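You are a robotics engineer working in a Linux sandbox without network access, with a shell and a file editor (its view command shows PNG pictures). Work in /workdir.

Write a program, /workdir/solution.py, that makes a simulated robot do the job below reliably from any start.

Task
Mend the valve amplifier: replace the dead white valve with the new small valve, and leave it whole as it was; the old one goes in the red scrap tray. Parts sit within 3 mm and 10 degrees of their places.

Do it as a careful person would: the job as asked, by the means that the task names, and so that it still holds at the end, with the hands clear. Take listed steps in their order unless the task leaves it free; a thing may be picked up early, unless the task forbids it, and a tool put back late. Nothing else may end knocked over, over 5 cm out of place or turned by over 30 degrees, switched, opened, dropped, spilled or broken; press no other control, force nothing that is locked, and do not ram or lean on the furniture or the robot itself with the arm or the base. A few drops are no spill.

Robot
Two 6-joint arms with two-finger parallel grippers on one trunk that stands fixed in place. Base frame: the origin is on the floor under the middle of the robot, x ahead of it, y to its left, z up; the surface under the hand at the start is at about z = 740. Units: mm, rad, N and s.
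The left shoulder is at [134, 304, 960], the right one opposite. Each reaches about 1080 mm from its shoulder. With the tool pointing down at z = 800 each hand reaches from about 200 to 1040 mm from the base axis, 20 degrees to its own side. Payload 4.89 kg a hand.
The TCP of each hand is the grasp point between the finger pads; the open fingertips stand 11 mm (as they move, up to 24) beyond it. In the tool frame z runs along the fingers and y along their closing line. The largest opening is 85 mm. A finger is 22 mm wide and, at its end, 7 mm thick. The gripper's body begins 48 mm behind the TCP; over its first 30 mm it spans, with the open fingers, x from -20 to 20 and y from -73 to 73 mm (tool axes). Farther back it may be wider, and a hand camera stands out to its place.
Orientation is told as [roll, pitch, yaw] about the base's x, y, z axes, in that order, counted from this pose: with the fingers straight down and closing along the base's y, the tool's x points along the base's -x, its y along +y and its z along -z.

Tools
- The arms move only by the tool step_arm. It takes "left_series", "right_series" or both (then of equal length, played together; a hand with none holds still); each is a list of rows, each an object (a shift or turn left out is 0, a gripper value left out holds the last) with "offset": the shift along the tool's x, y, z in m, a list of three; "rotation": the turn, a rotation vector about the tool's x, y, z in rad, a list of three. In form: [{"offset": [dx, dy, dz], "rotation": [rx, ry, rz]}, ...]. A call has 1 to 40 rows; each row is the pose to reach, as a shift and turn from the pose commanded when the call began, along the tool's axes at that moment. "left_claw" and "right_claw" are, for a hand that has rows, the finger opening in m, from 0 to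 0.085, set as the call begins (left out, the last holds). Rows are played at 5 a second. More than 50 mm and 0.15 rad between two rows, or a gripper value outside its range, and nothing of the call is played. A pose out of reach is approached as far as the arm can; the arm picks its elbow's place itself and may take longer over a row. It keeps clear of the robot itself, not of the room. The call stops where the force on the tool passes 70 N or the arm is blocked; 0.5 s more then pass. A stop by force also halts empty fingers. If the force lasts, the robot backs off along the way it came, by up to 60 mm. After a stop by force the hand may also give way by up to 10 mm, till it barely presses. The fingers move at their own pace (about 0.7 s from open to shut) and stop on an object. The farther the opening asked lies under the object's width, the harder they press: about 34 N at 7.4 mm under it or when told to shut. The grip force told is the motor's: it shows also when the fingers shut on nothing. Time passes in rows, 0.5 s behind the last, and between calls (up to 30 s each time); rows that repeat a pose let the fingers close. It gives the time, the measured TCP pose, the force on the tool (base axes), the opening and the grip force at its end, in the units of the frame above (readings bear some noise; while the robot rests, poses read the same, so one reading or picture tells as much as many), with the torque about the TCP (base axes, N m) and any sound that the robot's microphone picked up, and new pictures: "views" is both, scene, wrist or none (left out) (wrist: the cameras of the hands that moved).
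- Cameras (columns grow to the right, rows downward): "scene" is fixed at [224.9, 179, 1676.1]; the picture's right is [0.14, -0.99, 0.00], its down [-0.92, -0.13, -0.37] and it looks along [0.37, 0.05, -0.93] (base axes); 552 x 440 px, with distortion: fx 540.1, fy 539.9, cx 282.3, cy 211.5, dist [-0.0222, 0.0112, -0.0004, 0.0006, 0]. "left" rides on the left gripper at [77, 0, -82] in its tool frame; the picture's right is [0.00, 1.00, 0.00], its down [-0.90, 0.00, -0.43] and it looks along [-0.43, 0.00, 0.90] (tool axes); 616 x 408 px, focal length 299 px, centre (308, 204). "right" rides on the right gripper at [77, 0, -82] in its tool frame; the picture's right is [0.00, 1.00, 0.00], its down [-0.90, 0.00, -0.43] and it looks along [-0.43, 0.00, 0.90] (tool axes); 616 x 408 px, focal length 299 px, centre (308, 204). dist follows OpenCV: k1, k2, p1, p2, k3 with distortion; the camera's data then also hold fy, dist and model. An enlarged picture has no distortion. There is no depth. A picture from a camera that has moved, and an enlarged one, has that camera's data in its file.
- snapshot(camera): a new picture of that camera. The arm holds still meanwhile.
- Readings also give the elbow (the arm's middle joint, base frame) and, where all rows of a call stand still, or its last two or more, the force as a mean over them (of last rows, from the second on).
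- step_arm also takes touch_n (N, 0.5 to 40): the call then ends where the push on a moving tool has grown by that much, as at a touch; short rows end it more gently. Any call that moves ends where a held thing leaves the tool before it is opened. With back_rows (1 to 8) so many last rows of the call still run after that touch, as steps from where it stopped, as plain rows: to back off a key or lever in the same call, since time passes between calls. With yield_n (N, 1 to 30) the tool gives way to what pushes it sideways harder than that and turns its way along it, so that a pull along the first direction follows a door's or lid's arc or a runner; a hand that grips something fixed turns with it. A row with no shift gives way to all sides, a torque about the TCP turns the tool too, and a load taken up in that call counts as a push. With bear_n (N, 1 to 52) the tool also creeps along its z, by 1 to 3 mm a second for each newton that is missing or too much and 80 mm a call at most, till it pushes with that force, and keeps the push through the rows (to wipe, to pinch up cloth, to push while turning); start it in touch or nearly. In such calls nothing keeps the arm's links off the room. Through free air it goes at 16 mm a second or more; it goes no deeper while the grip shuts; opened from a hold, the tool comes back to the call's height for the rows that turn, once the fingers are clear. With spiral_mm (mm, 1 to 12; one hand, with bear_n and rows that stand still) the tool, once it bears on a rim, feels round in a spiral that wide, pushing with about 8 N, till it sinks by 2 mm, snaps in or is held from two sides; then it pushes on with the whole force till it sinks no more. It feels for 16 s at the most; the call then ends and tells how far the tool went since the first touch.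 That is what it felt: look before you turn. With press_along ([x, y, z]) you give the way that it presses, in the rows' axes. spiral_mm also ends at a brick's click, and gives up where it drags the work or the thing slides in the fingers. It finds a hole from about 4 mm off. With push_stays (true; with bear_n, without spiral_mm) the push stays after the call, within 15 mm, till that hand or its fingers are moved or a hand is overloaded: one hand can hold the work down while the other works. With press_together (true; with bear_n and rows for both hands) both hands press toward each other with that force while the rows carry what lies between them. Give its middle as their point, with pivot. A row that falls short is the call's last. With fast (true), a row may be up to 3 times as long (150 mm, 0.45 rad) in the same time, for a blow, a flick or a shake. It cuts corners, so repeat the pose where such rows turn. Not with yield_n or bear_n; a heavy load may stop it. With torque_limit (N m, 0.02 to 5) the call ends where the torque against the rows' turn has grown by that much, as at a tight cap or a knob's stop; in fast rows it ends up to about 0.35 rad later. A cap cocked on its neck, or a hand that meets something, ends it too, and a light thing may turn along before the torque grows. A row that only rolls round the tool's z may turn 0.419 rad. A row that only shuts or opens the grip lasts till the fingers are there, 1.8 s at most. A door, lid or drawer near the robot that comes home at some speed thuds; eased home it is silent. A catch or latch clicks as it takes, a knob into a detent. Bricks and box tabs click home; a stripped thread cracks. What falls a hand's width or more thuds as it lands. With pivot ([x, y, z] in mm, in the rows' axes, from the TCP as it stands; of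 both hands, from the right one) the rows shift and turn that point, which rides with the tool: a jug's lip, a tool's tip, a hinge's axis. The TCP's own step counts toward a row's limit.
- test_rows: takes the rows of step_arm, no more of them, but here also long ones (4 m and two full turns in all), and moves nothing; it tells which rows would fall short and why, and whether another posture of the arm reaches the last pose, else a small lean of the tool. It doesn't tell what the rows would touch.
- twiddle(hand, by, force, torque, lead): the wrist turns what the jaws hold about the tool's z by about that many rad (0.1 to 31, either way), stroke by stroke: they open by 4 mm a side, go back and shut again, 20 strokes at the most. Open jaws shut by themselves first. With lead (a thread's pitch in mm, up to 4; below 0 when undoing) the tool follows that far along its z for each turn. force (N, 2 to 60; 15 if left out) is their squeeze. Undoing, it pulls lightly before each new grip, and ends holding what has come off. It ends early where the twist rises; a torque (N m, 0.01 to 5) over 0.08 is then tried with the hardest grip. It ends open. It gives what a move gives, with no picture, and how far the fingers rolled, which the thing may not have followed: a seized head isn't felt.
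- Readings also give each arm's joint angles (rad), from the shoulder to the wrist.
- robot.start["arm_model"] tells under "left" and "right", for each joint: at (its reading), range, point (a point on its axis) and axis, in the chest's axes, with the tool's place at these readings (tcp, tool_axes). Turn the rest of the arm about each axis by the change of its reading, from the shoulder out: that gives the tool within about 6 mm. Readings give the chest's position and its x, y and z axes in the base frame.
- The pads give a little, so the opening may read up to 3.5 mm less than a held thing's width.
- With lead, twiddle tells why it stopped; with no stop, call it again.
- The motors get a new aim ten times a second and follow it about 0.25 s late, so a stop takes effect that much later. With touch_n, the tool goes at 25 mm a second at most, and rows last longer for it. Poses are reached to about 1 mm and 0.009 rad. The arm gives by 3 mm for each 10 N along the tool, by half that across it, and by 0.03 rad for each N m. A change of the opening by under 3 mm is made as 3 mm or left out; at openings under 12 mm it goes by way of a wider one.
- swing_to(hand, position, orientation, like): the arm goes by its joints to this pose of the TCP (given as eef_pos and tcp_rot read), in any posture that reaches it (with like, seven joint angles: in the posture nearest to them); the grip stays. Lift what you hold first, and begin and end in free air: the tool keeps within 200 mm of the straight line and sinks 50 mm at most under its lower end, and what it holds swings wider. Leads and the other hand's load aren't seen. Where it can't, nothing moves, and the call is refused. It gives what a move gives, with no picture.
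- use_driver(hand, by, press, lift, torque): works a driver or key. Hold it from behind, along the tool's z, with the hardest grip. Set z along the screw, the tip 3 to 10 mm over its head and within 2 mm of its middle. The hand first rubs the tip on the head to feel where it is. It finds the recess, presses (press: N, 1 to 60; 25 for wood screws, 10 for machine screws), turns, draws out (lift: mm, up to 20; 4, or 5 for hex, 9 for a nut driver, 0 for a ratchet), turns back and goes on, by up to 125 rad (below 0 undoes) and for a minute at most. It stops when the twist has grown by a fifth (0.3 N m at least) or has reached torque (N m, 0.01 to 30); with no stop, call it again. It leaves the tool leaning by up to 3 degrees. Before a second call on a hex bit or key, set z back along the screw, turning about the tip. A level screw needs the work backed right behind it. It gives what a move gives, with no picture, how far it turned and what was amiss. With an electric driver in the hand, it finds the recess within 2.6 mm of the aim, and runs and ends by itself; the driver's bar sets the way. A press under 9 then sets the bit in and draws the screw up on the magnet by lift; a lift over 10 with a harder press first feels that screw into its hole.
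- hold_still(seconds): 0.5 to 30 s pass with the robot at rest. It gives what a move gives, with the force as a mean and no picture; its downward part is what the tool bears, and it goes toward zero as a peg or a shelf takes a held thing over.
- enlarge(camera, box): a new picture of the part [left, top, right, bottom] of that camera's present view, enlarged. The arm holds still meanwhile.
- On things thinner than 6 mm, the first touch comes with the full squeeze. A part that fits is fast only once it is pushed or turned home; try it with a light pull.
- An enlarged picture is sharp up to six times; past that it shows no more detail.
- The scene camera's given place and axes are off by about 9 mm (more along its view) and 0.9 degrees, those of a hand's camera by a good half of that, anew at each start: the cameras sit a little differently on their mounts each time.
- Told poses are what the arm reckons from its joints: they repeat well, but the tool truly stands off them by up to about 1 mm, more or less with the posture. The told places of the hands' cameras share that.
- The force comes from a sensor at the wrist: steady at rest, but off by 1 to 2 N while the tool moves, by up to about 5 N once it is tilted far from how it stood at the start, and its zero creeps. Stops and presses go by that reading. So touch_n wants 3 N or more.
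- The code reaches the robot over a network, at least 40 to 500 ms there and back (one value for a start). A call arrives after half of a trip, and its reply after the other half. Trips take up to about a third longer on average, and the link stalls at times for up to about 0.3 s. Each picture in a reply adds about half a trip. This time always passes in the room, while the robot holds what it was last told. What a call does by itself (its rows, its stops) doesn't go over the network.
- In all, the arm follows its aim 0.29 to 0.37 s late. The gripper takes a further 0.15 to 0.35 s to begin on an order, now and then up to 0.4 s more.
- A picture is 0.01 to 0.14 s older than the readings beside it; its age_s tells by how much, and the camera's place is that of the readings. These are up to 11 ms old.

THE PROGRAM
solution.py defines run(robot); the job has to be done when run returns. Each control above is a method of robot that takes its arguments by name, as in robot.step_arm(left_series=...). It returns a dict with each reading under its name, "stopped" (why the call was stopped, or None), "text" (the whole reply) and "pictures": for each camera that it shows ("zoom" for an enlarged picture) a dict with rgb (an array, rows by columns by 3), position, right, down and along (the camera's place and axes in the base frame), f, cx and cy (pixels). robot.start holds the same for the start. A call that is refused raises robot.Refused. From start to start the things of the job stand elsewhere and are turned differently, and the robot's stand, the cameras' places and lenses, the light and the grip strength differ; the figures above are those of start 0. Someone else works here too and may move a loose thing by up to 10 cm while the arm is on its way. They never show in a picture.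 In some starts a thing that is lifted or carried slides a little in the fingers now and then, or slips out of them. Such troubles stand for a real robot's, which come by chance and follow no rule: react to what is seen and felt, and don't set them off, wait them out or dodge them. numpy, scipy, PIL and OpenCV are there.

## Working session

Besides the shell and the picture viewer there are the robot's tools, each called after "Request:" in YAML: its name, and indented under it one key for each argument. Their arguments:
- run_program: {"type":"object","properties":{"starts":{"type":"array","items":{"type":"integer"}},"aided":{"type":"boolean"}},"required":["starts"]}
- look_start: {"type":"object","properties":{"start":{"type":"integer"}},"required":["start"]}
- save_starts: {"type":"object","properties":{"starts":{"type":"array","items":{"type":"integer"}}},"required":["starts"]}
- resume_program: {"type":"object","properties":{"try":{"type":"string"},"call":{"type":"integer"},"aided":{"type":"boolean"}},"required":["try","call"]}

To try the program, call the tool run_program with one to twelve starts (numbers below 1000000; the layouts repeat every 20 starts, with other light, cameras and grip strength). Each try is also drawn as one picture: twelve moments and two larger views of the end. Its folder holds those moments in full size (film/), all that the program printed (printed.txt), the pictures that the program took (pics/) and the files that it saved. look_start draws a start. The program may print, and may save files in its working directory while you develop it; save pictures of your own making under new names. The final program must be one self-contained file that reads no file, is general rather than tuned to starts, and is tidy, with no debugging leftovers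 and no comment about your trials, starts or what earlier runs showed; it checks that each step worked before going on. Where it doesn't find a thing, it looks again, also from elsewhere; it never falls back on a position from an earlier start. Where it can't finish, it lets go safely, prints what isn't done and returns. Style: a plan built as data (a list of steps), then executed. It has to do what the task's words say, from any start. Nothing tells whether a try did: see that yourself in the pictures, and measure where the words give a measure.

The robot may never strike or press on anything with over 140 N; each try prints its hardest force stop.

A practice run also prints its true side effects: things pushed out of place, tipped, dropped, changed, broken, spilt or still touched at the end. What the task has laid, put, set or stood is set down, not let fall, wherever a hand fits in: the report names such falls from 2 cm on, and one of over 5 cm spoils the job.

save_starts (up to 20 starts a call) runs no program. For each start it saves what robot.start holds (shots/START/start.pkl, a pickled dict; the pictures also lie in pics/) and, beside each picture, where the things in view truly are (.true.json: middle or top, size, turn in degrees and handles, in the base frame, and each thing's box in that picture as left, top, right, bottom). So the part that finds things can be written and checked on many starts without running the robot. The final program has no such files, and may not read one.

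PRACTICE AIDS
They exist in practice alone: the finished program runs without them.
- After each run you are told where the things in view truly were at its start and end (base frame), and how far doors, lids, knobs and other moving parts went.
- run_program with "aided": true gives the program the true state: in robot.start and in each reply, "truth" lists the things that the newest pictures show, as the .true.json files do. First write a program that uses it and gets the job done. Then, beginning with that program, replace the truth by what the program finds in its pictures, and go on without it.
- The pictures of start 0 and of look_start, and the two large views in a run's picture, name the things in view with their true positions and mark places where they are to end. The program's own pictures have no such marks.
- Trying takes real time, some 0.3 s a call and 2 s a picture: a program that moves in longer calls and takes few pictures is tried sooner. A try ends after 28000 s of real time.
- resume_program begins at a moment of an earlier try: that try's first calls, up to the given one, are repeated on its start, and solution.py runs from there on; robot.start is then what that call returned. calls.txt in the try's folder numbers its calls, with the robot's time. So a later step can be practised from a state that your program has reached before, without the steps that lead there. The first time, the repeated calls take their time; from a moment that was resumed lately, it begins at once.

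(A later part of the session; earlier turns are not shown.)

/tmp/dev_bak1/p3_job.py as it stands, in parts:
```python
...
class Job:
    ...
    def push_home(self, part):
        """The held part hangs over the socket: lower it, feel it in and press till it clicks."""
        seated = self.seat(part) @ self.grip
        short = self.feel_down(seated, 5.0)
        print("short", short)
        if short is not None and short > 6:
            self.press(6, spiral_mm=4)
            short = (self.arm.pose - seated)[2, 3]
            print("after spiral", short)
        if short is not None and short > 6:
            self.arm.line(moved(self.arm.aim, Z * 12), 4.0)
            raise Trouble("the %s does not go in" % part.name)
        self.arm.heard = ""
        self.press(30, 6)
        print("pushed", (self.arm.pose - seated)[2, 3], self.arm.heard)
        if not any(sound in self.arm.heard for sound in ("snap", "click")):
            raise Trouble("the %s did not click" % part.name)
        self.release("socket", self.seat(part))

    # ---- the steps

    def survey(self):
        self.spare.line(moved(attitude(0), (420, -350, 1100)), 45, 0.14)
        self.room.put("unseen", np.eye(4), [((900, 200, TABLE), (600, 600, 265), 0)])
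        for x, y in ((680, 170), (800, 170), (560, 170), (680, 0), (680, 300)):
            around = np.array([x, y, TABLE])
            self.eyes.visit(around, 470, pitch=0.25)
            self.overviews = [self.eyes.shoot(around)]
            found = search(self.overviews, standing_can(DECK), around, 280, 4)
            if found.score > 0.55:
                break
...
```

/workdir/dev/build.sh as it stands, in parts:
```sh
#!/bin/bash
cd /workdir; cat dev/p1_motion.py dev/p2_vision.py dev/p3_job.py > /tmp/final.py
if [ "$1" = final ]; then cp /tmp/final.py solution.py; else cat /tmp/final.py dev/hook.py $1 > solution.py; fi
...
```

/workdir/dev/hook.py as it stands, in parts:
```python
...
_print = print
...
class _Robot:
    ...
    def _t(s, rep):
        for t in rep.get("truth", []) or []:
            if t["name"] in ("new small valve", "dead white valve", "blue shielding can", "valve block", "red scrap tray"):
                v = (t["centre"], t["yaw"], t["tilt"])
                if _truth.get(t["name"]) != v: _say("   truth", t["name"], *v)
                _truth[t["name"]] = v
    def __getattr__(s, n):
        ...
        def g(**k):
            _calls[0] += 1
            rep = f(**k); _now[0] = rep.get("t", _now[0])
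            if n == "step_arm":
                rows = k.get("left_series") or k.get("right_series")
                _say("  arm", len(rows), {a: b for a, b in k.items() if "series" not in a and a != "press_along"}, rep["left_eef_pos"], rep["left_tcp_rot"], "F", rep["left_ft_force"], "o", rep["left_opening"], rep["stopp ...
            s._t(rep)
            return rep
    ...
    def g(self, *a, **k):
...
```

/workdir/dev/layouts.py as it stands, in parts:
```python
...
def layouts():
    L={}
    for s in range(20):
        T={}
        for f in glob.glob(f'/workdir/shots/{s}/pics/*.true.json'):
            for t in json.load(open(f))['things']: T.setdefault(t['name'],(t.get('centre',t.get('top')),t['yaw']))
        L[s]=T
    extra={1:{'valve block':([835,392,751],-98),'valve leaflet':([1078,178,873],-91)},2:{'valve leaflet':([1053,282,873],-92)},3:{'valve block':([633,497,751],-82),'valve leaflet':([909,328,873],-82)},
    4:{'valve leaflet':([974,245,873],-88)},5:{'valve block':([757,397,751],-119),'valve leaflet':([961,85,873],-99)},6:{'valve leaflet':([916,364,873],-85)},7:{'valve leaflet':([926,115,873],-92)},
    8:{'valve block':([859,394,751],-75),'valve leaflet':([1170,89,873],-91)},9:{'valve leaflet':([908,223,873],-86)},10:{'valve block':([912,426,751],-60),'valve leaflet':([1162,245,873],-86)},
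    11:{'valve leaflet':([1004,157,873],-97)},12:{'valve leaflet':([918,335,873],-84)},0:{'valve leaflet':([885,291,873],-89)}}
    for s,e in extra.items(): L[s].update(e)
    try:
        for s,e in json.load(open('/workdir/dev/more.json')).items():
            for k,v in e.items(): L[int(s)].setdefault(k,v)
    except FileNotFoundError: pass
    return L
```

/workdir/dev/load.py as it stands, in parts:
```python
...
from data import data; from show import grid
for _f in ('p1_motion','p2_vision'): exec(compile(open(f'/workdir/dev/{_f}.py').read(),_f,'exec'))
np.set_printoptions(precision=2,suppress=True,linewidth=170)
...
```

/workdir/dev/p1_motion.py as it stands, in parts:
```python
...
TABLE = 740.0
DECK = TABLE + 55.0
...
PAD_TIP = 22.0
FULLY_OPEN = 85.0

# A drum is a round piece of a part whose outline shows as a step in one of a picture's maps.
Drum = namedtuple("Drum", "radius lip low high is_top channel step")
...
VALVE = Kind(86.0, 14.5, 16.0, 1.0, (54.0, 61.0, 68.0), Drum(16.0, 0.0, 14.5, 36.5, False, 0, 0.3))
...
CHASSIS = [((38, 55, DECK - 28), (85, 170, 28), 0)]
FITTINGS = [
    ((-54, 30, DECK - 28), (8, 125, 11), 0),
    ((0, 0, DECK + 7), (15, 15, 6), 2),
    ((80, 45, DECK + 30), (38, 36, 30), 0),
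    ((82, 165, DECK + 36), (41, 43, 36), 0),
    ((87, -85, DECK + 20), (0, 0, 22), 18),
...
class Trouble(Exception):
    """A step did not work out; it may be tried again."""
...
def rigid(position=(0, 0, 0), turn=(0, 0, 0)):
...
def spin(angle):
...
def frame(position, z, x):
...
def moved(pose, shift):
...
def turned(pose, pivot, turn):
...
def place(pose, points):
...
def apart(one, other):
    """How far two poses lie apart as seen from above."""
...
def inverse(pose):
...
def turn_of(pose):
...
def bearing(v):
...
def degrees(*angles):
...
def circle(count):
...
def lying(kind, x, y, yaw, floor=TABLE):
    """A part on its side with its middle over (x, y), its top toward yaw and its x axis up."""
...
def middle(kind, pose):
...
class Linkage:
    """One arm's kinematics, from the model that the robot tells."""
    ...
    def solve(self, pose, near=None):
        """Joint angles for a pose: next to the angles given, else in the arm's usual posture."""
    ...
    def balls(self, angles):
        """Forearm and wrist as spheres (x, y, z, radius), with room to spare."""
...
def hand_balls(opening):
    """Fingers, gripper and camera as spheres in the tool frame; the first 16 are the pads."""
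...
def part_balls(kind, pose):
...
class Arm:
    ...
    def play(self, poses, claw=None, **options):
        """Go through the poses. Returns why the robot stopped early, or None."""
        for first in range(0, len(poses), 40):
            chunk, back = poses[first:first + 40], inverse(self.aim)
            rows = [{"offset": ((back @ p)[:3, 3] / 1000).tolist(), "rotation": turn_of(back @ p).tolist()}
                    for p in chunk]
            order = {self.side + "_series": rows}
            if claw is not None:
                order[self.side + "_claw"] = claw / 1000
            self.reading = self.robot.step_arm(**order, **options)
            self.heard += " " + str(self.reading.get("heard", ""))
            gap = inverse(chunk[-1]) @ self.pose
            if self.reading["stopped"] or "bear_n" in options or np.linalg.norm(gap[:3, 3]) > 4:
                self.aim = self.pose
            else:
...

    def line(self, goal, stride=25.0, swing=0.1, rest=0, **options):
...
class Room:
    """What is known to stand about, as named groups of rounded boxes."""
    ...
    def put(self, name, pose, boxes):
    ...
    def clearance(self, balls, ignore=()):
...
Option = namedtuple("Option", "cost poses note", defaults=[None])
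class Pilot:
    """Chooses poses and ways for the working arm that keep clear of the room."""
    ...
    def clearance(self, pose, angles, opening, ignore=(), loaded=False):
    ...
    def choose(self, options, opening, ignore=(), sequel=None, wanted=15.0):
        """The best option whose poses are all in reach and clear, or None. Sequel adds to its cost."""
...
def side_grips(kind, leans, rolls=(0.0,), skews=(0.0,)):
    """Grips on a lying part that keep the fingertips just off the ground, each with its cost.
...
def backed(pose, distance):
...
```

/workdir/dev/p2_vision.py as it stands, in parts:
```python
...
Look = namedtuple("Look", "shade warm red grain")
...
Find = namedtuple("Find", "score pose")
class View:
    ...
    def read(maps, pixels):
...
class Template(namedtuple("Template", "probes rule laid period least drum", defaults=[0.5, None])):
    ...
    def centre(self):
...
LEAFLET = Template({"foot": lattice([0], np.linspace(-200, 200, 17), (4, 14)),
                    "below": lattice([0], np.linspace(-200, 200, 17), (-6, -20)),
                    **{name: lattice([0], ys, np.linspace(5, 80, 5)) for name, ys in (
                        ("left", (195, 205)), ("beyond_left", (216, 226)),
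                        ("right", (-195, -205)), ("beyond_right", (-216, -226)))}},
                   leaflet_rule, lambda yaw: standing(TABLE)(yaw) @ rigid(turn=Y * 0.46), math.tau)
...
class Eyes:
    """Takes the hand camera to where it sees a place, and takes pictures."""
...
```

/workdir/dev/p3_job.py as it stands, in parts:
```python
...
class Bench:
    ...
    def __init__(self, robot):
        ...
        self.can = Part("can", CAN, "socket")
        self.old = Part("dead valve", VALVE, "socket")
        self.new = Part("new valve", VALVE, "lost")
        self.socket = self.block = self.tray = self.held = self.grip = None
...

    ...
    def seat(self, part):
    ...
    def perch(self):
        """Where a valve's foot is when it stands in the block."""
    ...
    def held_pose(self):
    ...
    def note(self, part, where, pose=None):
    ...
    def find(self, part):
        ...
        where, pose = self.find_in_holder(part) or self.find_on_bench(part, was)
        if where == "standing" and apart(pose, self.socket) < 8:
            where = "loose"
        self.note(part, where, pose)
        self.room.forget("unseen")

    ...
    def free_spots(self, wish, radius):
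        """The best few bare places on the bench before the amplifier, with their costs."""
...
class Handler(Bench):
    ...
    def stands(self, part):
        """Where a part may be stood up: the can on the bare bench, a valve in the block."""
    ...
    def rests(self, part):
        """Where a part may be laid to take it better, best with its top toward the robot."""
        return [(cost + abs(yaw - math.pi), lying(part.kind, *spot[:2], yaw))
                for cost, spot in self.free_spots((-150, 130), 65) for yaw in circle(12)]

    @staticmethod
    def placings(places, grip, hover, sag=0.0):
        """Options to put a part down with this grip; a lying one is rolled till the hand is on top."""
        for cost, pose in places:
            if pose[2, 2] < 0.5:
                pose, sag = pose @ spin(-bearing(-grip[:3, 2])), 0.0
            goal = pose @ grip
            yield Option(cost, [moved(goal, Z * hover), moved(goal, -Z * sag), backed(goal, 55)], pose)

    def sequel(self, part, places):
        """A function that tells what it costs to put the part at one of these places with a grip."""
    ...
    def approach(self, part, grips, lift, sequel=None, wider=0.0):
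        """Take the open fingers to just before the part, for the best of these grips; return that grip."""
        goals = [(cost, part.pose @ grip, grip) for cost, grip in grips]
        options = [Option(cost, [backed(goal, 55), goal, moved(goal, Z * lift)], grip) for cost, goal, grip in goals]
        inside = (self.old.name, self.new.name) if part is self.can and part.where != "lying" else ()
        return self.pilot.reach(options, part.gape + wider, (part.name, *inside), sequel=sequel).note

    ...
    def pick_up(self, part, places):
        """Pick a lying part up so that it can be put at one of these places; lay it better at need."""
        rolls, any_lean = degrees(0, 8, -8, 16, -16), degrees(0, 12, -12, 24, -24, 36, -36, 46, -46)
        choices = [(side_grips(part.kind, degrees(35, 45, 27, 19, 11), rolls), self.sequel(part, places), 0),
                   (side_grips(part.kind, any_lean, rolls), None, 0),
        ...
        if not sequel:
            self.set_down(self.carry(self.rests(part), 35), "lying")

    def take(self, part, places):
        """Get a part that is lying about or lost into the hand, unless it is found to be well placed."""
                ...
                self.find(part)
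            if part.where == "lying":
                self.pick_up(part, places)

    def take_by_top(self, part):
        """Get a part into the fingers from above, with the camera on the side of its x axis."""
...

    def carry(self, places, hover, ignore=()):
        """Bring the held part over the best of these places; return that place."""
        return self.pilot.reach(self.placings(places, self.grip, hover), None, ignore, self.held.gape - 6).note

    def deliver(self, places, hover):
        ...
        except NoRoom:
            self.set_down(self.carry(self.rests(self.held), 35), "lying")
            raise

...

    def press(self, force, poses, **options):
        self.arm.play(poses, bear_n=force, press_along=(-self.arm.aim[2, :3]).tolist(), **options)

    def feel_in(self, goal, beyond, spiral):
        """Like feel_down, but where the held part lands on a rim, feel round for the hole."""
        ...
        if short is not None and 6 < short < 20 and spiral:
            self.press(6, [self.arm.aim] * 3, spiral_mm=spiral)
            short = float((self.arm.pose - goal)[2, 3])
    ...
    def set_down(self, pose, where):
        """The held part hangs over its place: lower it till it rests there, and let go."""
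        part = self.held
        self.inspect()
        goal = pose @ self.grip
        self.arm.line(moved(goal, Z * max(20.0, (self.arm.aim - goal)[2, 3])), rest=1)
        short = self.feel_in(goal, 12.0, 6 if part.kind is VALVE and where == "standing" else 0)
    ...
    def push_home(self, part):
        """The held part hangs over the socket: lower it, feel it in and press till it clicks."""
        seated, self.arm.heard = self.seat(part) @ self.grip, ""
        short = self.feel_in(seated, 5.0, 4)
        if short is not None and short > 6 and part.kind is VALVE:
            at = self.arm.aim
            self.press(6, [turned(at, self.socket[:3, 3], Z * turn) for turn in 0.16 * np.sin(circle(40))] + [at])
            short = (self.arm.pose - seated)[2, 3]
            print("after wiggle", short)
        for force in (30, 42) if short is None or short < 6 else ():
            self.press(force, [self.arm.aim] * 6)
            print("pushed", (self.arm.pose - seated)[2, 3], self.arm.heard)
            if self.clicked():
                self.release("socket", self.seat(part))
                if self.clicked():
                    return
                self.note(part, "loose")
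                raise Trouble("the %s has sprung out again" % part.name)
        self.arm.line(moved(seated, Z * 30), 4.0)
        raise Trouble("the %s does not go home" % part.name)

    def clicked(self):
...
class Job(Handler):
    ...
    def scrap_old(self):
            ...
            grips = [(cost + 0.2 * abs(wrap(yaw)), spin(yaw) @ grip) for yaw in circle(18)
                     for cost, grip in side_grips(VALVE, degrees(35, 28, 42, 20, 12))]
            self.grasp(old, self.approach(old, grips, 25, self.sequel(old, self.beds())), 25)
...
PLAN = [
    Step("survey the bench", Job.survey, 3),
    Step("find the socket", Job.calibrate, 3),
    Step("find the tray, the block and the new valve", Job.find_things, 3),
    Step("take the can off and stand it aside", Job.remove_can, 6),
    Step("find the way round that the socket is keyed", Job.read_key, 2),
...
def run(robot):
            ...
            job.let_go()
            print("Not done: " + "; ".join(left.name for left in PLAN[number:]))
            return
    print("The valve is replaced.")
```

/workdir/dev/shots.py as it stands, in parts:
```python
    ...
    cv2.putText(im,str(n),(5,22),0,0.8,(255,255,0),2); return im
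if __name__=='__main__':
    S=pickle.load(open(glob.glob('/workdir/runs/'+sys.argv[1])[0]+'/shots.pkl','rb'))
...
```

```bash
cd /workdir && cat > dev/ed.py <<'E'
def edit(path,*pairs):
    path='/workdir/dev/'+path; s=open(path).read()
    for a,b in zip(pairs[::2],pairs[1::2]):
        assert s.count(a)==1,(s.count(a),a)
        s=s.replace(a,b)
    open(path,'w').write(s)
E
python - <<'E'
import sys; sys.path.insert(0,'/workdir/dev')
from ed import edit
edit('p3_job.py','''            if part.where == "lying":
                self.pick_up(part, places)

''','''            if part.where != "lying":
                return
            self.pick_up(part, places)
        if part.where == "lying":
            raise Trouble("the %s lies awkwardly" % part.name)

''','''        if where == "standing" and apart(pose, self.socket) < 8:
            where = "loose"
''','''        if where == "standing" and part is self.can:
            pose = frame(pose[:3, 3], Z, self.socket[:3, 0])
        if where == "standing" and apart(pose, self.socket) < 8:
            where = "loose"
''','''        seated, self.arm.heard = self.seat(part) @ self.grip, ""
        short = self.feel_in(seated, 5.0, 4)
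        if short is not None and short > 6 and part.kind is VALVE:
            at = self.arm.aim
            self.press(6, [turned(at, self.socket[:3, 3], Z * turn) for turn in 0.16 * np.sin(circle(40))] + [at])
            short = (self.arm.pose - seated)[2, 3]
            print("after wiggle", short)
        for force in (30, 42) if short is None or short < 6 else ():
            self.press(force, [self.arm.aim] * 6)
            print("pushed", (self.arm.pose - seated)[2, 3], self.arm.heard)
            if self.clicked():
                self.release("socket", self.seat(part))
                if self.clicked():
                    return
                self.note(part, "loose")
                raise Trouble("the %s has sprung out again" % part.name)
        self.arm.line(moved(seated, Z * 30), 4.0)
        raise Trouble("the %s does not go home" % part.name)
''','''        self.arm.heard = ""
        for twist in degrees(0, 5, -5) if part.kind is VALVE else [0.0]:
            seated = self.seat(part) @ spin(twist) @ self.grip
            self.arm.line(moved(seated, Z * 20), 5.0, rest=1)
            if (self.feel_in(seated, 5.0, 4) or 0) < 6:
                break
        else:
            self.arm.line(moved(seated, Z * 30), 4.0)
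            raise Trouble("the %s does not go in" % part.name)
        for force in (30, 42):
            if force == 30 or not self.clicked():
                self.press(force, 6)
                print("pushed", (self.arm.pose - seated)[2, 3], self.arm.heard)
        self.release("socket", self.seat(part))
        if not self.clicked():
            self.note(part, "loose")
            raise Trouble("the %s has not clicked home" % part.name)
''','''    def press(self, force, poses, **options):
        self.arm.play(poses, bear_n''','''    def press(self, force, rows, **options):
        self.arm.play([self.arm.aim] * rows, bear_n''','''self.press(6, [self.arm.aim] * 3, spiral_mm=spiral)''','''self.press(6, 3, spiral_mm=spiral)''',
'''        self.inspect()
        self.arm.line(moved(self.seat(can) @ self.grip, Z * 20), rest=1)
''','''        self.inspect()
''')
E
cat > dev/mock.py <<'E'
"""planning-only test: python dev/mock.py layouts(0-19 | r100-140) [slip_prob]"""
import sys,pickle,time,types,random,traceback,os
os.environ['OMP_NUM_THREADS']='1'; os.environ['OPENBLAS_NUM_THREADS']='1'
sys.path.insert(0,'/workdir/dev')
from layouts import layouts
for _f in ('p1_motion','p2_vision','p3_job'): exec(compile(open(f'/workdir/dev/{_f}.py').read(),_f,'exec'))
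np.set_printoptions(precision=1,suppress=True,linewidth=170)
out=[]; _print=print
def print(*a):
    s=' '.join(map(str,a))
    if not s.startswith(('short','pushed','can ','after')): out.append(s)
class Refused(Exception): pass
class Bot:
    Refused=Refused
    def __init__(s,start): s.start=start; s.r=dict(start); s.calls=0; s.job=None
    def step_arm(s,left_series=None,right_series=None,left_claw=None,**o):
        s.calls+=1; r=s.r=dict(s.r,stopped=None,heard='snap' if 'bear_n' in o else '')
        if not left_series: return r
        arm=s.job.arm; a=arm.angles; T=arm.aim
        for row in left_series:
            P=arm.aim@rigid(np.array(row['offset'])*1000,row['rotation'])
            d=inverse(T)@P; assert np.linalg.norm(d[:3,3])<50 and np.linalg.norm(turn_of(d))<0.15
            b=arm.linkage.solve(P,a)
            if b is None: out.append('!ik'); break
            a,T=b,P
        r['left_eef_pos']=T[:3,3]; r['left_tcp_rot']=Rotation.from_matrix(T[:3,:3]*[-1,1,-1]).as_euler('xyz')
        j=np.zeros(7); j[Linkage.JOINTS]=a; r['left_joint angles']=j
        if left_claw is not None:
            c=round(left_claw*1000,3); r['left_opening']={19:28.5,30:40.3}.get(c,c)
        job=s.job
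        if job.held and left_claw is None and not o and rng.random()<SLIP and job.held_pose()[2,3]>770: job.drop(); r['left_opening']=19
        return r
class V:
    def __init__(s,pose): s.pose=pose
    def without(s,*a): return s
    def means(s,p): return Look(*np.zeros((4,1)))
def shoot(self,*a,**k): return V(self.arm.pose@self.mount)
Eyes.shoot=shoot
def kind_of(t):
    k=list(t.probes)[0]; return {'rim':'can','body':'can','base':'valve','hole':'block','floor':'tray','foot':'leaflet','bench':'wall'}[k]
def search(views,t,centre,reach,*a,**k):
    kd=kind_of(t); W=JOB.W
    for n in {'valve':['new valve','dead valve']}.get(kd,[kd]):
        P=W[n]
        if kd in('leaflet','wall'): return Find(.9,P)
        if kd=='valve' and n in JOB.room.groups and len(JOB.cur)and n not in JOB.cur: continue
        if kd in ('valve','can') and (JOB.held and JOB.held.name==n or abs(P[2,2]-t.laid(0)[2,2])>.5 or abs(P[2,3]-t.laid(0)[2,3])>3): continue
        if np.all(np.abs(place(P,t.centre)[:2]-centre[:2])<=np.array(reach)+3): return Find(.95,P)
    return Find(0.,moved(t.laid(0),[*centre[:2],0]))
def pinpoint(view,t,pose,reach): return search([view],t,place(pose,t.centre),reach)
def calibrate(views,can): return Find(.9,can)
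def stripe(view,pose):
    if JOB.held: P=JOB.arm.pose@JOB.inside
    else: P=min((JOB.W[n] for n in('new valve','dead valve')),key=lambda p:apart(p,pose))
    return Find(float(abs(bearing(place(inverse(P),view.pose[:3,3])))<1.15),P)
class Mock(Job):
    cur=()
    def find(s,part): s.cur=[part.name]; super().find(part); s.cur=()
    def sight(s,part,pose,play=None):
        P=s.W[part.name]; ok=P[2,2]>.9 and apart(P,pose)<6
        return (0.9*ok,frame(P[:3,3],Z,pose[:3,0]) if ok else pose,s.eyes.shoot())
    def inspect(s,*a): return s.eyes.shoot()
    def note_grip(s,part,grip):
        if s.held is None: s.inside=inverse(grip)@inverse(part.pose)@s.W[part.name]; s.log.append('%s%d/%d'%(part.name[0],round(math.degrees(math.asin(-grip[2,2]))),s.cost))
        super().note_grip(part,grip)
    def feel_down(s,goal,beyond): s.arm.line(goal); return 0.
    def release(s,where,pose):
        s.W[s.held.name]=s.arm.pose@s.inside; super().release(where,pose)
    def drop(s):
        part=s.held; m=middle(part.kind,s.held_pose()); s.log.append('DROP')
        for _ in range(99):
            x,y=m[:2]+[rng.gauss(0,30),rng.gauss(0,30)]; yaw=rng.uniform(-3,3)
            l=place(inverse(s.socket),(x,y,0)); fl=DECK if abs(-l[0]-38)<85 and abs(-l[1]-55)<170 else TABLE
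            P=lying(part.kind,x,y,yaw,fl)@spin(rng.randrange(4)*math.pi/2) if part.kind is VALVE or rng.random()<.5 else rigid((x,y,fl))
            if s.room.clearance(part_balls(part.kind,moved(P,Z*14)),('table',))>0: break
        s.W[part.name]=P; s.log.append(str(place(inverse(s.socket),middle(part.kind,P))*[-1,-1,1]))
_reach=Pilot.reach
def reach(self,*a,**k):
    r=_reach(self,*a,**k); JOB.cost=r.cost; return r
Pilot.reach=reach
def world(n):
    L=layouts(); T=L[n%20]; g=lambda k:(np.array(T[k][0],float),math.radians(T[k][1]))
    S=g('blue shielding can')[0]; W={}; side=rng.choice((-1,1))*math.pi/2
    b,by=g('valve block'); t,ty=g('red scrap tray') if 'red scrap tray' in T else g('scrap tray'); v,vy=g('new small valve'); l,ly=g('valve leaflet'); vy-=math.radians(78)
    if n>=20:
        S2=np.array([rng.uniform(525,825),rng.uniform(115,215),0]); l=l+S2-S; S=S2
        t=S+[rng.uniform(-100,126),rng.uniform(-200,-180),0]; b=S+[rng.uniform(-80,130),rng.uniform(279,331),0]
        while True:
            v=S+[rng.uniform(-200,110),rng.uniform(150,400),0]; vy=rng.uniform(-3.2,3.2)
            r=Room(); r.put('c',rigid((*S[:2],0)),CHASSIS+FITTINGS); r.put('b',rigid((*b[:2],TABLE),Z*by),[((0,0,11),(30,30,11),0)])
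            if r.clearance(part_balls(VALVE,lying(VALVE,*v[:2],vy)),('table',))>8: break
    W['can']=rigid((*S[:2],DECK)); W['dead valve']=rigid((*S[:2],DECK+1),Z*math.pi); W['new valve']=lying(VALVE,*v[:2],vy)@spin(side)
    W['block']=rigid((*b[:2],TABLE),Z*by); W['tray']=rigid((*t[:2],TABLE),Z*(ty+math.pi/2)); W['wall']=rigid((S[0],S[1]+rng.uniform(471,486),TABLE))
    W['leaflet']=moved(LEAFLET.laid(ly+math.pi/2),(l[0]-66,l[1],0))
    return W,'S%s v%s %.0f b%s'%(S[:2].round(),(v-S)[:2].round(),math.degrees(vy),(b-S)[:2].round())
if __name__=='__main__':
    SLIP=float(sys.argv[2]) if len(sys.argv)>2 else 0
    ns=[n for a in sys.argv[1].split(',') for n in range(int(a.split('-')[0]),int(a.split('-')[-1])+1)]
    _Job=Job
    for n in ns:
        rng=random.Random(n); out.clear(); t0=time.process_time()
        bot=Bot(pickle.load(open(f'/workdir/shots/{n%20}/start.pkl','rb'))); JOB=bot.job=Mock(bot); JOB.W,desc=world(n); JOB.log=[]
        Job=lambda r:JOB
        try: run(bot)
        except Exception: out.append(traceback.format_exc()[-700:])
        msgs=[m for i,m in enumerate(out) if m not in out[:i]]
        ok=out[-1]=='The valve is replaced.'
        if not ok or len(msgs)>1 or os.environ.get('V'): _print(n,'ok' if ok else 'FAIL',desc,'calls',bot.calls,'cpu %.0f'%(time.process_time()-t0),' '.join(JOB.log),[m.split(': ')[-1][:70] if 'Not done' not in m and 'Error' not in m else m[-500 if 'Error' in m else 0:][:500 if 'Error' in m else 40] for m in msgs if 'replaced' not in m],flush=True)
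E
(V=1 python dev/mock.py 0-9 > /tmp/a.txt 2>&1 &  V=1 python dev/mock.py 10-19 > /tmp/b.txt 2>&1; wait); cat /tmp/a.txt /tmp/b.txt | cut -c1-330
```

```text
0 FAIL S[575. 215.] v[-14. 289.] -124 b[130. 307.] calls 45 cpu 21 c90/0 d35/1 ['the hand has no room at the new valve', 'Not done: stand the new valve in its blo']
1 FAIL S[825. 115.] v[-53. 356.] 35 b[ 10. 277.] calls 45 cpu 22 c90/0 d35/1 ['the hand has no room at the new valve', 'Not done: stand the new valve in its blo']
2 FAIL S[725. 215.] v[157. 343.] 24 b[-99. 290.] calls 45 cpu 36 c90/0 d35/1 ['the hand has no room at the new valve', 'Not done: stand the new valve in its blo']
3 FAIL S[625. 215.] v[ 96. 398.] -38 b[  8. 282.] calls 45 cpu 38 c90/0 d35/1 ['the hand has no room at the new valve', 'Not done: stand the new valve in its blo']
4 FAIL S[675. 115.] v[-180.  199.] -196 b[108. 329.] calls 46 cpu 17 c90/0 d35/1 ['the hand has no room at the new valve', 'Not done: stand the new valve in its blo']
5 FAIL S[675. 115.] v[ 96. 399.] -16 b[ 82. 282.] calls 46 cpu 25 c90/0 d35/1 ['the hand has no room at the new valve', 'Not done: stand the new valve in its blo']
6 FAIL S[625. 215.] v[126. 330.] -255 b[-15. 288.] calls 45 cpu 20 c90/0 d35/1 ['the hand has no room at the new valve', 'Not done: stand the new valve in its blo']
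7 FAIL S[675. 165.] v[ 35. 397.] -23 b[-57. 297.] calls 46 cpu 21 c90/0 d35/1 ['the hand has no room at the new valve', 'Not done: stand the new valve in its blo']
8 FAIL S[825. 115.] v[-97. 339.] -154 b[ 34. 279.] calls 45 cpu 30 c90/0 d35/1 ['the hand has no room at the new valve', 'Not done: stand the new valve in its blo']
9 FAIL S[575. 165.] v[ 98. 280.] -132 b[-57. 288.] calls 45 cpu 20 c90/0 d35/1 ['the hand has no room at the new valve', 'Not done: stand the new valve in its blo']
10 FAIL S[825. 115.] v[-146.  294.] -10 b[ 87. 311.] calls 45 cpu 27 c90/0 d35/1 ['the hand has no room at the new valve', 'Not done: stand the new valve in its blo']
11 FAIL S[725. 115.] v[-149.  258.] 33 b[-40. 279.] calls 45 cpu 24 c90/0 d35/1 ['the hand has no room at the new valve', 'Not done: stand the new valve in its blo']
12 FAIL S[625. 165.] v[-126.  170.] 101 b[ 38. 302.] calls 46 cpu 23 c90/0 d35/1 ['the hand has no room at the new valve', 'Not done: stand the new valve in its blo']
13 FAIL S[625. 165.] v[104. 331.] -81 b[ 14. 279.] calls 45 cpu 21 c90/0 d35/1 ['the hand has no room at the new valve', 'Not done: stand the new valve in its blo']
Traceback (most recent call last):
  File "/workdir/dev/mock.py", line 102, in <module>
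    bot=Bot(pickle.load(open(f'/workdir/shots/{n%20}/start.pkl','rb'))); JOB=bot.job=Mock(bot); JOB.W,desc=world(n); JOB.log=[]
                                                                                                           ~~~~~^^^
  File "/workdir/dev/mock.py", line 84, in world
    b,by=g('valve block'); t,ty=g('red scrap tray') if 'red scrap tray' in T else g('scrap tray'); v,vy=g('new small valve'); l,ly=g('valve leaflet'); vy-=math.radians(78)
                                                                                                                                   ~^^^^^^^^^^^^^^^^^
  File "/workdir/dev/mock.py", line 82, in <lambda>
    L=layouts(); T=L[n%20]; g=lambda k:(np.array(T[k][0],float),math.radians(T[k][1]))
                                                 ~^^^
KeyError: 'valve leaflet'
```

```bash
cd /workdir && python - <<'E'
import sys; sys.path.insert(0,'/workdir/dev')
from ed import edit
edit('mock.py',"<=np.array(reach)+3): return Find(.95,P)","<=np.array(reach)+3): return Find(.95,P if abs(P[2,2])>.5 else frame(P[:3,3],P[:3,2],Z))",
"l,ly=g('valve leaflet');","l,ly=g('valve leaflet') if 'valve leaflet' in T else (S+[290,60,0],-1.57);")
E
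cat > dev/mk <<'E'
#!/bin/bash
cd /workdir; (python dev/mock.py $1 $3 > /tmp/a.txt 2>&1 &  python dev/mock.py $2 $3 > /tmp/b.txt 2>&1; wait); cat /tmp/a.txt /tmp/b.txt | cut -c1-${W:-330}
E
chmod +x dev/mk; V=1 dev/mk 0-9 10-19
```

```text
0 ok S[575. 215.] v[-14. 289.] -124 b[130. 307.] calls 75 cpu 8 c90/0 d35/1 n27/2 n90/0 c90/0 []
1 ok S[825. 115.] v[-53. 356.] 35 b[ 10. 277.] calls 89 cpu 12 c90/0 d35/1 n-36/0 n35/0 n90/0 c90/0 []
2 ok S[725. 215.] v[157. 343.] 24 b[-99. 290.] calls 89 cpu 9 c90/0 d35/1 n-36/0 n35/0 n90/0 c90/0 []
3 ok S[625. 215.] v[ 96. 398.] -38 b[  8. 282.] calls 78 cpu 7 c90/0 d35/1 n35/0 n90/0 c90/0 []
4 ok S[675. 115.] v[-180.  199.] -196 b[108. 329.] calls 79 cpu 8 c90/0 d35/1 n27/0 n78/2 c90/0 []
5 ok S[675. 115.] v[ 96. 399.] -16 b[ 82. 282.] calls 87 cpu 12 c90/0 d35/1 n32/2 n35/0 n90/0 c90/0 []
6 ok S[625. 215.] v[126. 330.] -255 b[-15. 288.] calls 88 cpu 9 c90/0 d35/1 n-12/0 n27/1 n90/0 c90/0 []
7 ok S[675. 165.] v[ 35. 397.] -23 b[-57. 297.] calls 76 cpu 8 c90/0 d35/1 n35/2 n90/0 c90/0 []
8 ok S[825. 115.] v[-97. 339.] -154 b[ 34. 279.] calls 78 cpu 11 c90/0 d35/1 n35/0 n86/0 c90/0 []
9 ok S[575. 165.] v[ 98. 280.] -132 b[-57. 288.] calls 85 cpu 9 c90/0 d35/1 n0/1 n35/0 n90/0 c90/0 []
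10 ok S[825. 115.] v[-146.  294.] -10 b[ 87. 311.] calls 78 cpu 11 c90/0 d35/1 n35/0 n82/1 c90/0 []
11 ok S[725. 115.] v[-149.  258.] 33 b[-40. 279.] calls 86 cpu 9 c90/0 d35/1 n0/0 n35/0 n90/0 c90/0 []
12 ok S[625. 165.] v[-126.  170.] 101 b[ 38. 302.] calls 76 cpu 8 c90/0 d35/1 n27/0 n90/0 c90/0 []
13 ok S[625. 165.] v[104. 331.] -81 b[ 14. 279.] calls 85 cpu 8 c90/0 d35/1 n12/0 n35/0 n90/0 c90/0 []
14 ok S[725. 115.] v[197. 345.] -87 b[  5. 331.] calls 78 cpu 9 c90/0 d35/1 n27/0 n78/1 c90/0 []
15 ok S[625. 115.] v[-91. 340.] 55 b[-60. 292.] calls 88 cpu 9 c90/0 d35/1 n-24/2 n27/1 n86/0 c90/0 []
16 ok S[625. 115.] v[  4. 390.] -82 b[ 47. 283.] calls 74 cpu 7 c90/0 d35/1 n35/0 n90/0 c90/0 []
17 ok S[725. 115.] v[-53. 342.] -176 b[101. 302.] calls 75 cpu 9 c90/0 d35/1 n27/1 n86/1 c90/0 []
18 FAIL S[525. 115.] v[-59. 280.] 70 b[ 50. 280.] calls 237 cpu 26 c90/0 d35/1 n0/0 n0/0 n0/0 n0/0 n0/0 n0/0 n0/0 n0/0 n0/0 n0/0 n0/0 n0/0 n0/0 n0/0 n0/0 n0/0 n0/0 n0/0 ['the new valve lies awkwardly', 'Not done: stand the new valve in its blo']
19 ok S[725. 115.] v[-128.  151.] 91 b[ 31. 319.] calls 77 cpu 10 c90/0 d35/1 n27/1 n82/1 c90/0 []
```

```bash
cd /workdir && cat > /tmp/t8.py <<'E'
import sys; sys.argv=['x','18']
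src=open('/workdir/dev/mock.py').read().split("if __name__")[0]
exec(src); SLIP=0
n=18; rng=random.Random(n)
bot=Bot(pickle.load(open(f'/workdir/shots/{n%20}/start.pkl','rb'))); JOB=bot.job=Mock(bot); JOB.W,desc=world(n); JOB.log=[]
for s in PLAN[:6]: s.action(JOB)
J=JOB; f=J.sequel(J.new,J.stands(J.new))
_print([(l,[round(f(g),1) for c,g in side_grips(VALVE,degrees(l))]) for l in (45,35,27,19,11)])
L=J.arm.linkage
for lean in (35,19):
  g=next(side_grips(VALVE,degrees(lean)))[1]
  for yaw in range(0,360,30):
    T=J.perch()@spin(math.radians(yaw))@g; a=L.solve(T)
    if a is None: _print(lean,yaw,'noik'); continue
    hb=hand_balls(42); hb[:,:3]=place(T,hb[:,:3]); lb=L.balls(a); o=[]
    for nme in J.room.groups:
        r=Room(); r.groups={nme:J.room.groups[nme]}; c=r.clearance(np.vstack([hb,lb]))
        if c<8: o.append('%s %.0f'%(nme,c))
    _print(lean,yaw,a,o,J.pilot.clearance(T,a,42))
E
python /tmp/t8.py
```

```text
[(45, [np.float64(0.5), np.float64(0.5), np.float64(0.5), np.float64(0.5), np.float64(0.5), np.float64(0.5)]), (35, [inf, inf, inf, inf, inf, inf]), (27, [inf, inf, inf, inf, inf, inf]), (19, [inf, inf, inf, inf, inf, inf]), (11, [inf, inf, inf, inf, inf, inf])]
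35 0 noik
35 30 noik
35 60 [-0.5  0.7  1.6  1.4  1.1 -2.8] ['wall -146'] (-146.04594395232436, -146.04594395232436)
35 90 [-0.6  0.5  2.   1.8  0.8 -2.4] ['wall -149'] (-149.16022033953425, -149.16022033953425)
35 120 [-0.7  0.5  2.3  2.6  0.6 -1.8] ['wall -96'] (-96.19692017447096, -96.19692017447096)
35 150 [-0.6  0.7  2.6  3.8  0.7 -0.9] ['wall -58'] (-58.155021434890955, -58.155021434890955)
35 180 [-0.4  0.8  2.6  4.3  1.3 -0.2] ['wall -11'] (-10.53580026855957, -10.53580026855957)
35 210 [-0.   0.8  2.4  4.1  2.   0.3] ['chassis -3', 'fittings -18'] (-17.99666777299904, -17.99666777299904)
35 240 [0.2 0.7 2.2 3.4 2.4 1. ] ['chassis -24', 'fittings -55'] (-54.86427526669024, -54.86427526669024)
35 270 noik
35 300 [0.1 0.7 1.6 1.6 2.3 2.5] ['chassis -24', 'fittings -37'] (-37.10487822743585, -37.10487822743585)
35 330 [-0.   0.8  1.4  1.3  2.   2.8] ['fittings -30'] (-30.05639042004509, -30.05639042004509)
19 0 noik
19 30 noik
19 60 [-0.5  0.8  1.5  1.1  1.  -2.9] ['table -8', 'wall -182'] (-181.75855966372092, -181.75855966372092)
19 90 [-0.6  0.7  1.9  1.5  0.7 -2.7] ['table -8', 'wall -190'] (-189.56040560611325, -189.56040560611325)
19 120 noik
19 150 [-0.7  1.   2.5  4.3  0.5 -0.8] ['table -8', 'wall -141', 'new valve -3'] (-140.68495935805106, -140.68495935805106)
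19 180 noik
19 210 [0.  1.  2.3 4.6 2.1 0.2] ['table -11', 'chassis -11', 'fittings -26', 'new valve -7'] (-26.083381602690114, -26.083381602690114)
19 240 noik
19 270 noik
19 300 [0.2 0.9 1.4 1.2 2.4 2.8] ['table -8', 'chassis -36', 'fittings -59'] (-58.94135272193239, -58.94135272193239)
19 330 [0.  1.  1.1 0.9 2.  3. ] ['table -8', 'chassis 6', 'fittings -38', 'leaflet -1'] (-38.245396315673304, -38.245396315673304)
```

```bash
cd /workdir && python - <<'E'
import sys; sys.path.insert(0,'/workdir/dev')
from ed import edit
edit('p3_job.py','''        """Where a part may be laid to take it better, best with its top toward the robot."""
        return [(cost + abs(yaw - math.pi), lying(part.kind, *spot[:2], yaw))
                for cost, spot in self.free_spots((-150, 130), 65) for yaw in circle(12)]
''','''        """Where a part may be laid on the bare bench."""
        return [(cost + 0.2 * abs(yaw - math.pi), lying(part.kind, *spot[:2], yaw))
                for cost, spot in self.free_spots((-150, 130), 65) for yaw in circle(12)]
''','''    def sequel(self, part, places):''','''    @staticmethod
    def takings(pose, grips, lift):
        """Options to take a part that is at this pose."""
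        for cost, grip in grips:
            yield Option(cost, [backed(pose @ grip, 55), pose @ grip, moved(pose @ grip, Z * lift)], grip)

    def sequel(self, part, places):''','''        goals = [(cost, part.pose @ grip, grip) for cost, grip in grips]
        options = [Option(cost, [backed(goal, 55), goal, moved(goal, Z * lift)], grip) for cost, goal, grip in goals]
        inside = (self.old.name, self.new.name) if part is self.can and part.where != "lying" else ()
''','''        options = self.takings(part.pose, grips, lift)
        inside = (self.old.name, self.new.name) if part is self.can and part.where != "lying" else ()
''','side_grips(part.kind, degrees(35, 45, 27, 19, 11), rolls), self.sequel','side_grips(part.kind, LEANS, rolls), self.sequel',
'''            self.set_down(self.carry(self.rests(part), 35), "lying")

    def take(''','''            self.lay_better(places)

    def take(''','''    def carry(self, places, hover, ignore=()):
        """Bring the held part over the best of these places; return that place."""
        return self.pilot.reach(self.placings(places, self.grip, hover), None, ignore, self.held.gape - 6).note
''','''    def carry(self, places, hover, ignore=(), sequel=None):
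        """Bring the held part over the best of these places; return that place."""
        options = self.placings(places, self.grip, hover)
        return self.pilot.reach(options, None, ignore, self.held.gape - 6, sequel).note

    def lay_better(self, places):
        """Lay the held part on the bench so that it can be taken anew for one of these places."""
        part, then = self.held, self.sequel(self.held, places)

        def retaking(pose):
            grips = [(cost, grip) for cost, grip in side_grips(part.kind, LEANS) if grip[2, 0] < 0]
            best = self.pilot.choose(self.takings(frame(pose[:3, 3], pose[:3, 2], Z), grips, 40), part.gape, (), then)
            return best.cost if best else 5.0

        self.set_down(self.carry(self.rests(part), 35, (), retaking), "lying")
''','''            self.set_down(self.carry(self.rests(self.held), 35), "lying")
            raise''','''            self.lay_better(places)
            raise''','side_grips(VALVE, degrees(35, 28, 42, 20, 12))','side_grips(VALVE, LEANS)')
edit('p1_motion.py','''FULLY_OPEN = 85.0
''','''FULLY_OPEN = 85.0
LEANS = np.radians([40, 33, 47, 55, 26, 19])
''')
E
V=1 dev/mk 0-9 10-19
```

```text
0 ok S[575. 215.] v[-14. 289.] -124 b[130. 307.] calls 75 cpu 9 c90/0 d40/1 n26/2 n90/0 c90/0 []
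1 ok S[825. 115.] v[-53. 356.] 35 b[ 10. 277.] calls 89 cpu 13 c90/0 d40/1 n-36/0 n40/0 n90/0 c90/0 []
2 ok S[725. 215.] v[157. 343.] 24 b[-99. 290.] calls 86 cpu 11 c90/0 d40/1 n-36/0 n40/0 n90/0 c90/0 []
3 ok S[625. 215.] v[ 96. 398.] -38 b[  8. 282.] calls 78 cpu 9 c90/0 d40/1 n33/0 n90/0 c90/0 []
4 ok S[675. 115.] v[-180.  199.] -196 b[108. 329.] calls 78 cpu 10 c90/0 d40/1 n26/0 n78/2 c90/0 []
5 ok S[675. 115.] v[ 96. 399.] -16 b[ 82. 282.] calls 86 cpu 17 c90/0 d40/1 n32/2 n40/0 n90/0 c90/0 []
6 ok S[625. 215.] v[126. 330.] -255 b[-15. 288.] calls 88 cpu 11 c90/0 d40/1 n-12/0 n40/0 n90/0 c90/0 []
7 ok S[675. 165.] v[ 35. 397.] -23 b[-57. 297.] calls 74 cpu 10 c90/0 d40/1 n40/1 n90/0 c90/0 []
8 ok S[825. 115.] v[-97. 339.] -154 b[ 34. 279.] calls 78 cpu 13 c90/0 d40/1 n47/1 n86/0 c90/0 []
9 ok S[575. 165.] v[ 98. 280.] -132 b[-57. 288.] calls 85 cpu 11 c90/0 d40/1 n0/1 n40/0 n90/0 c90/0 []
10 ok S[825. 115.] v[-146.  294.] -10 b[ 87. 311.] calls 78 cpu 12 c90/0 d40/1 n40/0 n82/1 c90/0 []
11 ok S[725. 115.] v[-149.  258.] 33 b[-40. 279.] calls 86 cpu 11 c90/0 d40/1 n0/0 n40/0 n90/0 c90/0 []
12 ok S[625. 165.] v[-126.  170.] 101 b[ 38. 302.] calls 75 cpu 8 c90/0 d40/1 n26/0 n90/0 c90/0 []
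13 ok S[625. 165.] v[104. 331.] -81 b[ 14. 279.] calls 85 cpu 10 c90/0 d40/1 n12/0 n40/0 n90/0 c90/0 []
14 ok S[725. 115.] v[197. 345.] -87 b[  5. 331.] calls 77 cpu 10 c90/0 d40/1 n26/0 n78/1 c90/0 []
15 ok S[625. 115.] v[-91. 340.] 55 b[-60. 292.] calls 86 cpu 10 c90/0 d40/1 n-24/2 n40/0 n86/0 c90/0 []
16 ok S[625. 115.] v[  4. 390.] -82 b[ 47. 283.] calls 74 cpu 9 c90/0 d40/1 n33/0 n90/0 c90/0 []
17 ok S[725. 115.] v[-53. 342.] -176 b[101. 302.] calls 75 cpu 11 c90/0 d40/1 n33/1 n86/1 c90/0 []
18 ok S[525. 115.] v[-59. 280.] 70 b[ 50. 280.] calls 89 cpu 17 c90/0 d40/1 n0/0 n47/0 n90/0 c90/0 []
19 ok S[725. 115.] v[-128.  151.] 91 b[ 31. 319.] calls 77 cpu 11 c90/0 d40/1 n26/1 n82/1 c90/0 []
```

```bash
cd /workdir && dev/mk 100-129 130-159
```

```text
133 FAIL S[631. 147.] v[ 30. 368.] -172 b[105. 315.] calls 43 cpu 59 c90/0 d40/1 n40/3 ['the arm has no room there', 'Not done: stand the new valve in its blo']
155 FAIL S[820. 193.] v[-115.  198.] 171 b[ 90. 309.] calls 57 cpu 12 c90/0 d40/1 n55/0 n86/1 ['the arm has no room there', 'Not done: push the new valve home; put t']
```

```bash
cd /workdir && cat > /tmp/t9.py <<'E'
import sys; n=int(sys.argv[1])
src=open('/workdir/dev/mock.py').read().split("if __name__")[0]
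exec(src); SLIP=float(sys.argv[2]) if len(sys.argv)>2 else 0
rng=random.Random(n)
bot=Bot(pickle.load(open(f'/workdir/shots/{n%20}/start.pkl','rb'))); JOB=bot.job=Mock(bot); JOB.W,desc=world(n); JOB.log=[]
J=JOB
def why(T,a=None,op=42):
    L=J.arm.linkage; a=L.solve(T,a)
    if a is None: return 'noik'
    hb=np.vstack([hand_balls(op),J.pilot.load]); hb[:,:3]=place(T,hb[:,:3]); lb=L.balls(a); o=[]
    for nme in J.room.groups:
        r=Room(); r.groups={nme:J.room.groups[nme]}; c=r.clearance(np.vstack([hb,lb]))
        if c<10: o.append('%s %.0f'%(nme,c))
    return a,o
_route=Pilot.route; fails=[]
def route(self,goal,*a,**k):
    r=_route(self,goal,*a,**k)
    if r is None: fails.append(goal)
    return r
Pilot.route=route
try:
    for s in PLAN: fails.clear(); s.action(JOB)
except Trouble as e:
    _print(''.join(l for l in traceback.format_exc().splitlines(True) if 'File' in l)[-600:])
    _print('at',J.arm.aim[:3,3],J.arm.aim[:3,2]*100,J.arm.aim[:3,0]*100,why(J.arm.aim,J.arm.angles))
    for g in fails[:3]: _print('goal',g[:3,3],g[:3,2]*100,g[:3,0]*100,why(g))
E
python /tmp/t9.py 133; python /tmp/t9.py 155
```

```text
  File "p3_job", line 390, in deliver
  File "p3_job", line 374, in carry
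  File "<string>", line 79, in reach
  File "p1_motion", line 445, in reach
  File "/tmp/t9.py", line 22, in <module>
  File "p3_job", line 579, in stand_new
  File "p3_job", line 438, in stand_up
  File "p3_job", line 392, in deliver
  File "p3_job", line 385, in lay_better
  File "p3_job", line 374, in carry
  File "<string>", line 79, in reach
  File "p1_motion", line 445, in reach

at [631.9 509.1 810.4] [ 62.   20.  -75.9] [77.1  2.5 63.7] (array([-0.4,  0.6,  2.3,  3.6,  1.5,  2.8]), ['wall 1'])
goal [723.1 456.9 856.2] [ 71.   28.7 -64.3] [-59.6 -24.1 -76.6] (array([-0.2,  0.7,  2.1,  3.6,  1.7,  0.1]), [])
goal [722.1 460.5 856.2] [ 76.    9.3 -64.3] [-63.8  -7.8 -76.6] (array([-0.3,  0.6,  2.1,  3.6,  1.4, -0.1]), ['wall 9'])
goal [466.3 308.4 805.5] [ 32.1 -55.7 -76.6] [ 38.3 -66.3  64.3] (array([-0.5,  0.3,  2.6,  2.9,  0.9,  1.6]), [])
  File "/tmp/t9.py", line 22, in <module>
  File "p3_job", line 584, in fit_new
  File "p3_job", line 374, in carry
  File "<string>", line 79, in reach
  File "p1_motion", line 445, in reach

at [910.1 501.6 840. ] [ -1.8   6.7 -99.8] [ 25.8 -96.4  -7. ] (array([-0.2,  1. ,  0.8,  1.8,  1.6,  1.6]), ['wall 5'])
goal [819.9 192.5 888. ] [  7.    0.  -99.8] [-99.8  -0.   -7. ] (array([0.1, 0.8, 1.2, 2. , 1.6, 0.1]), [])
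```

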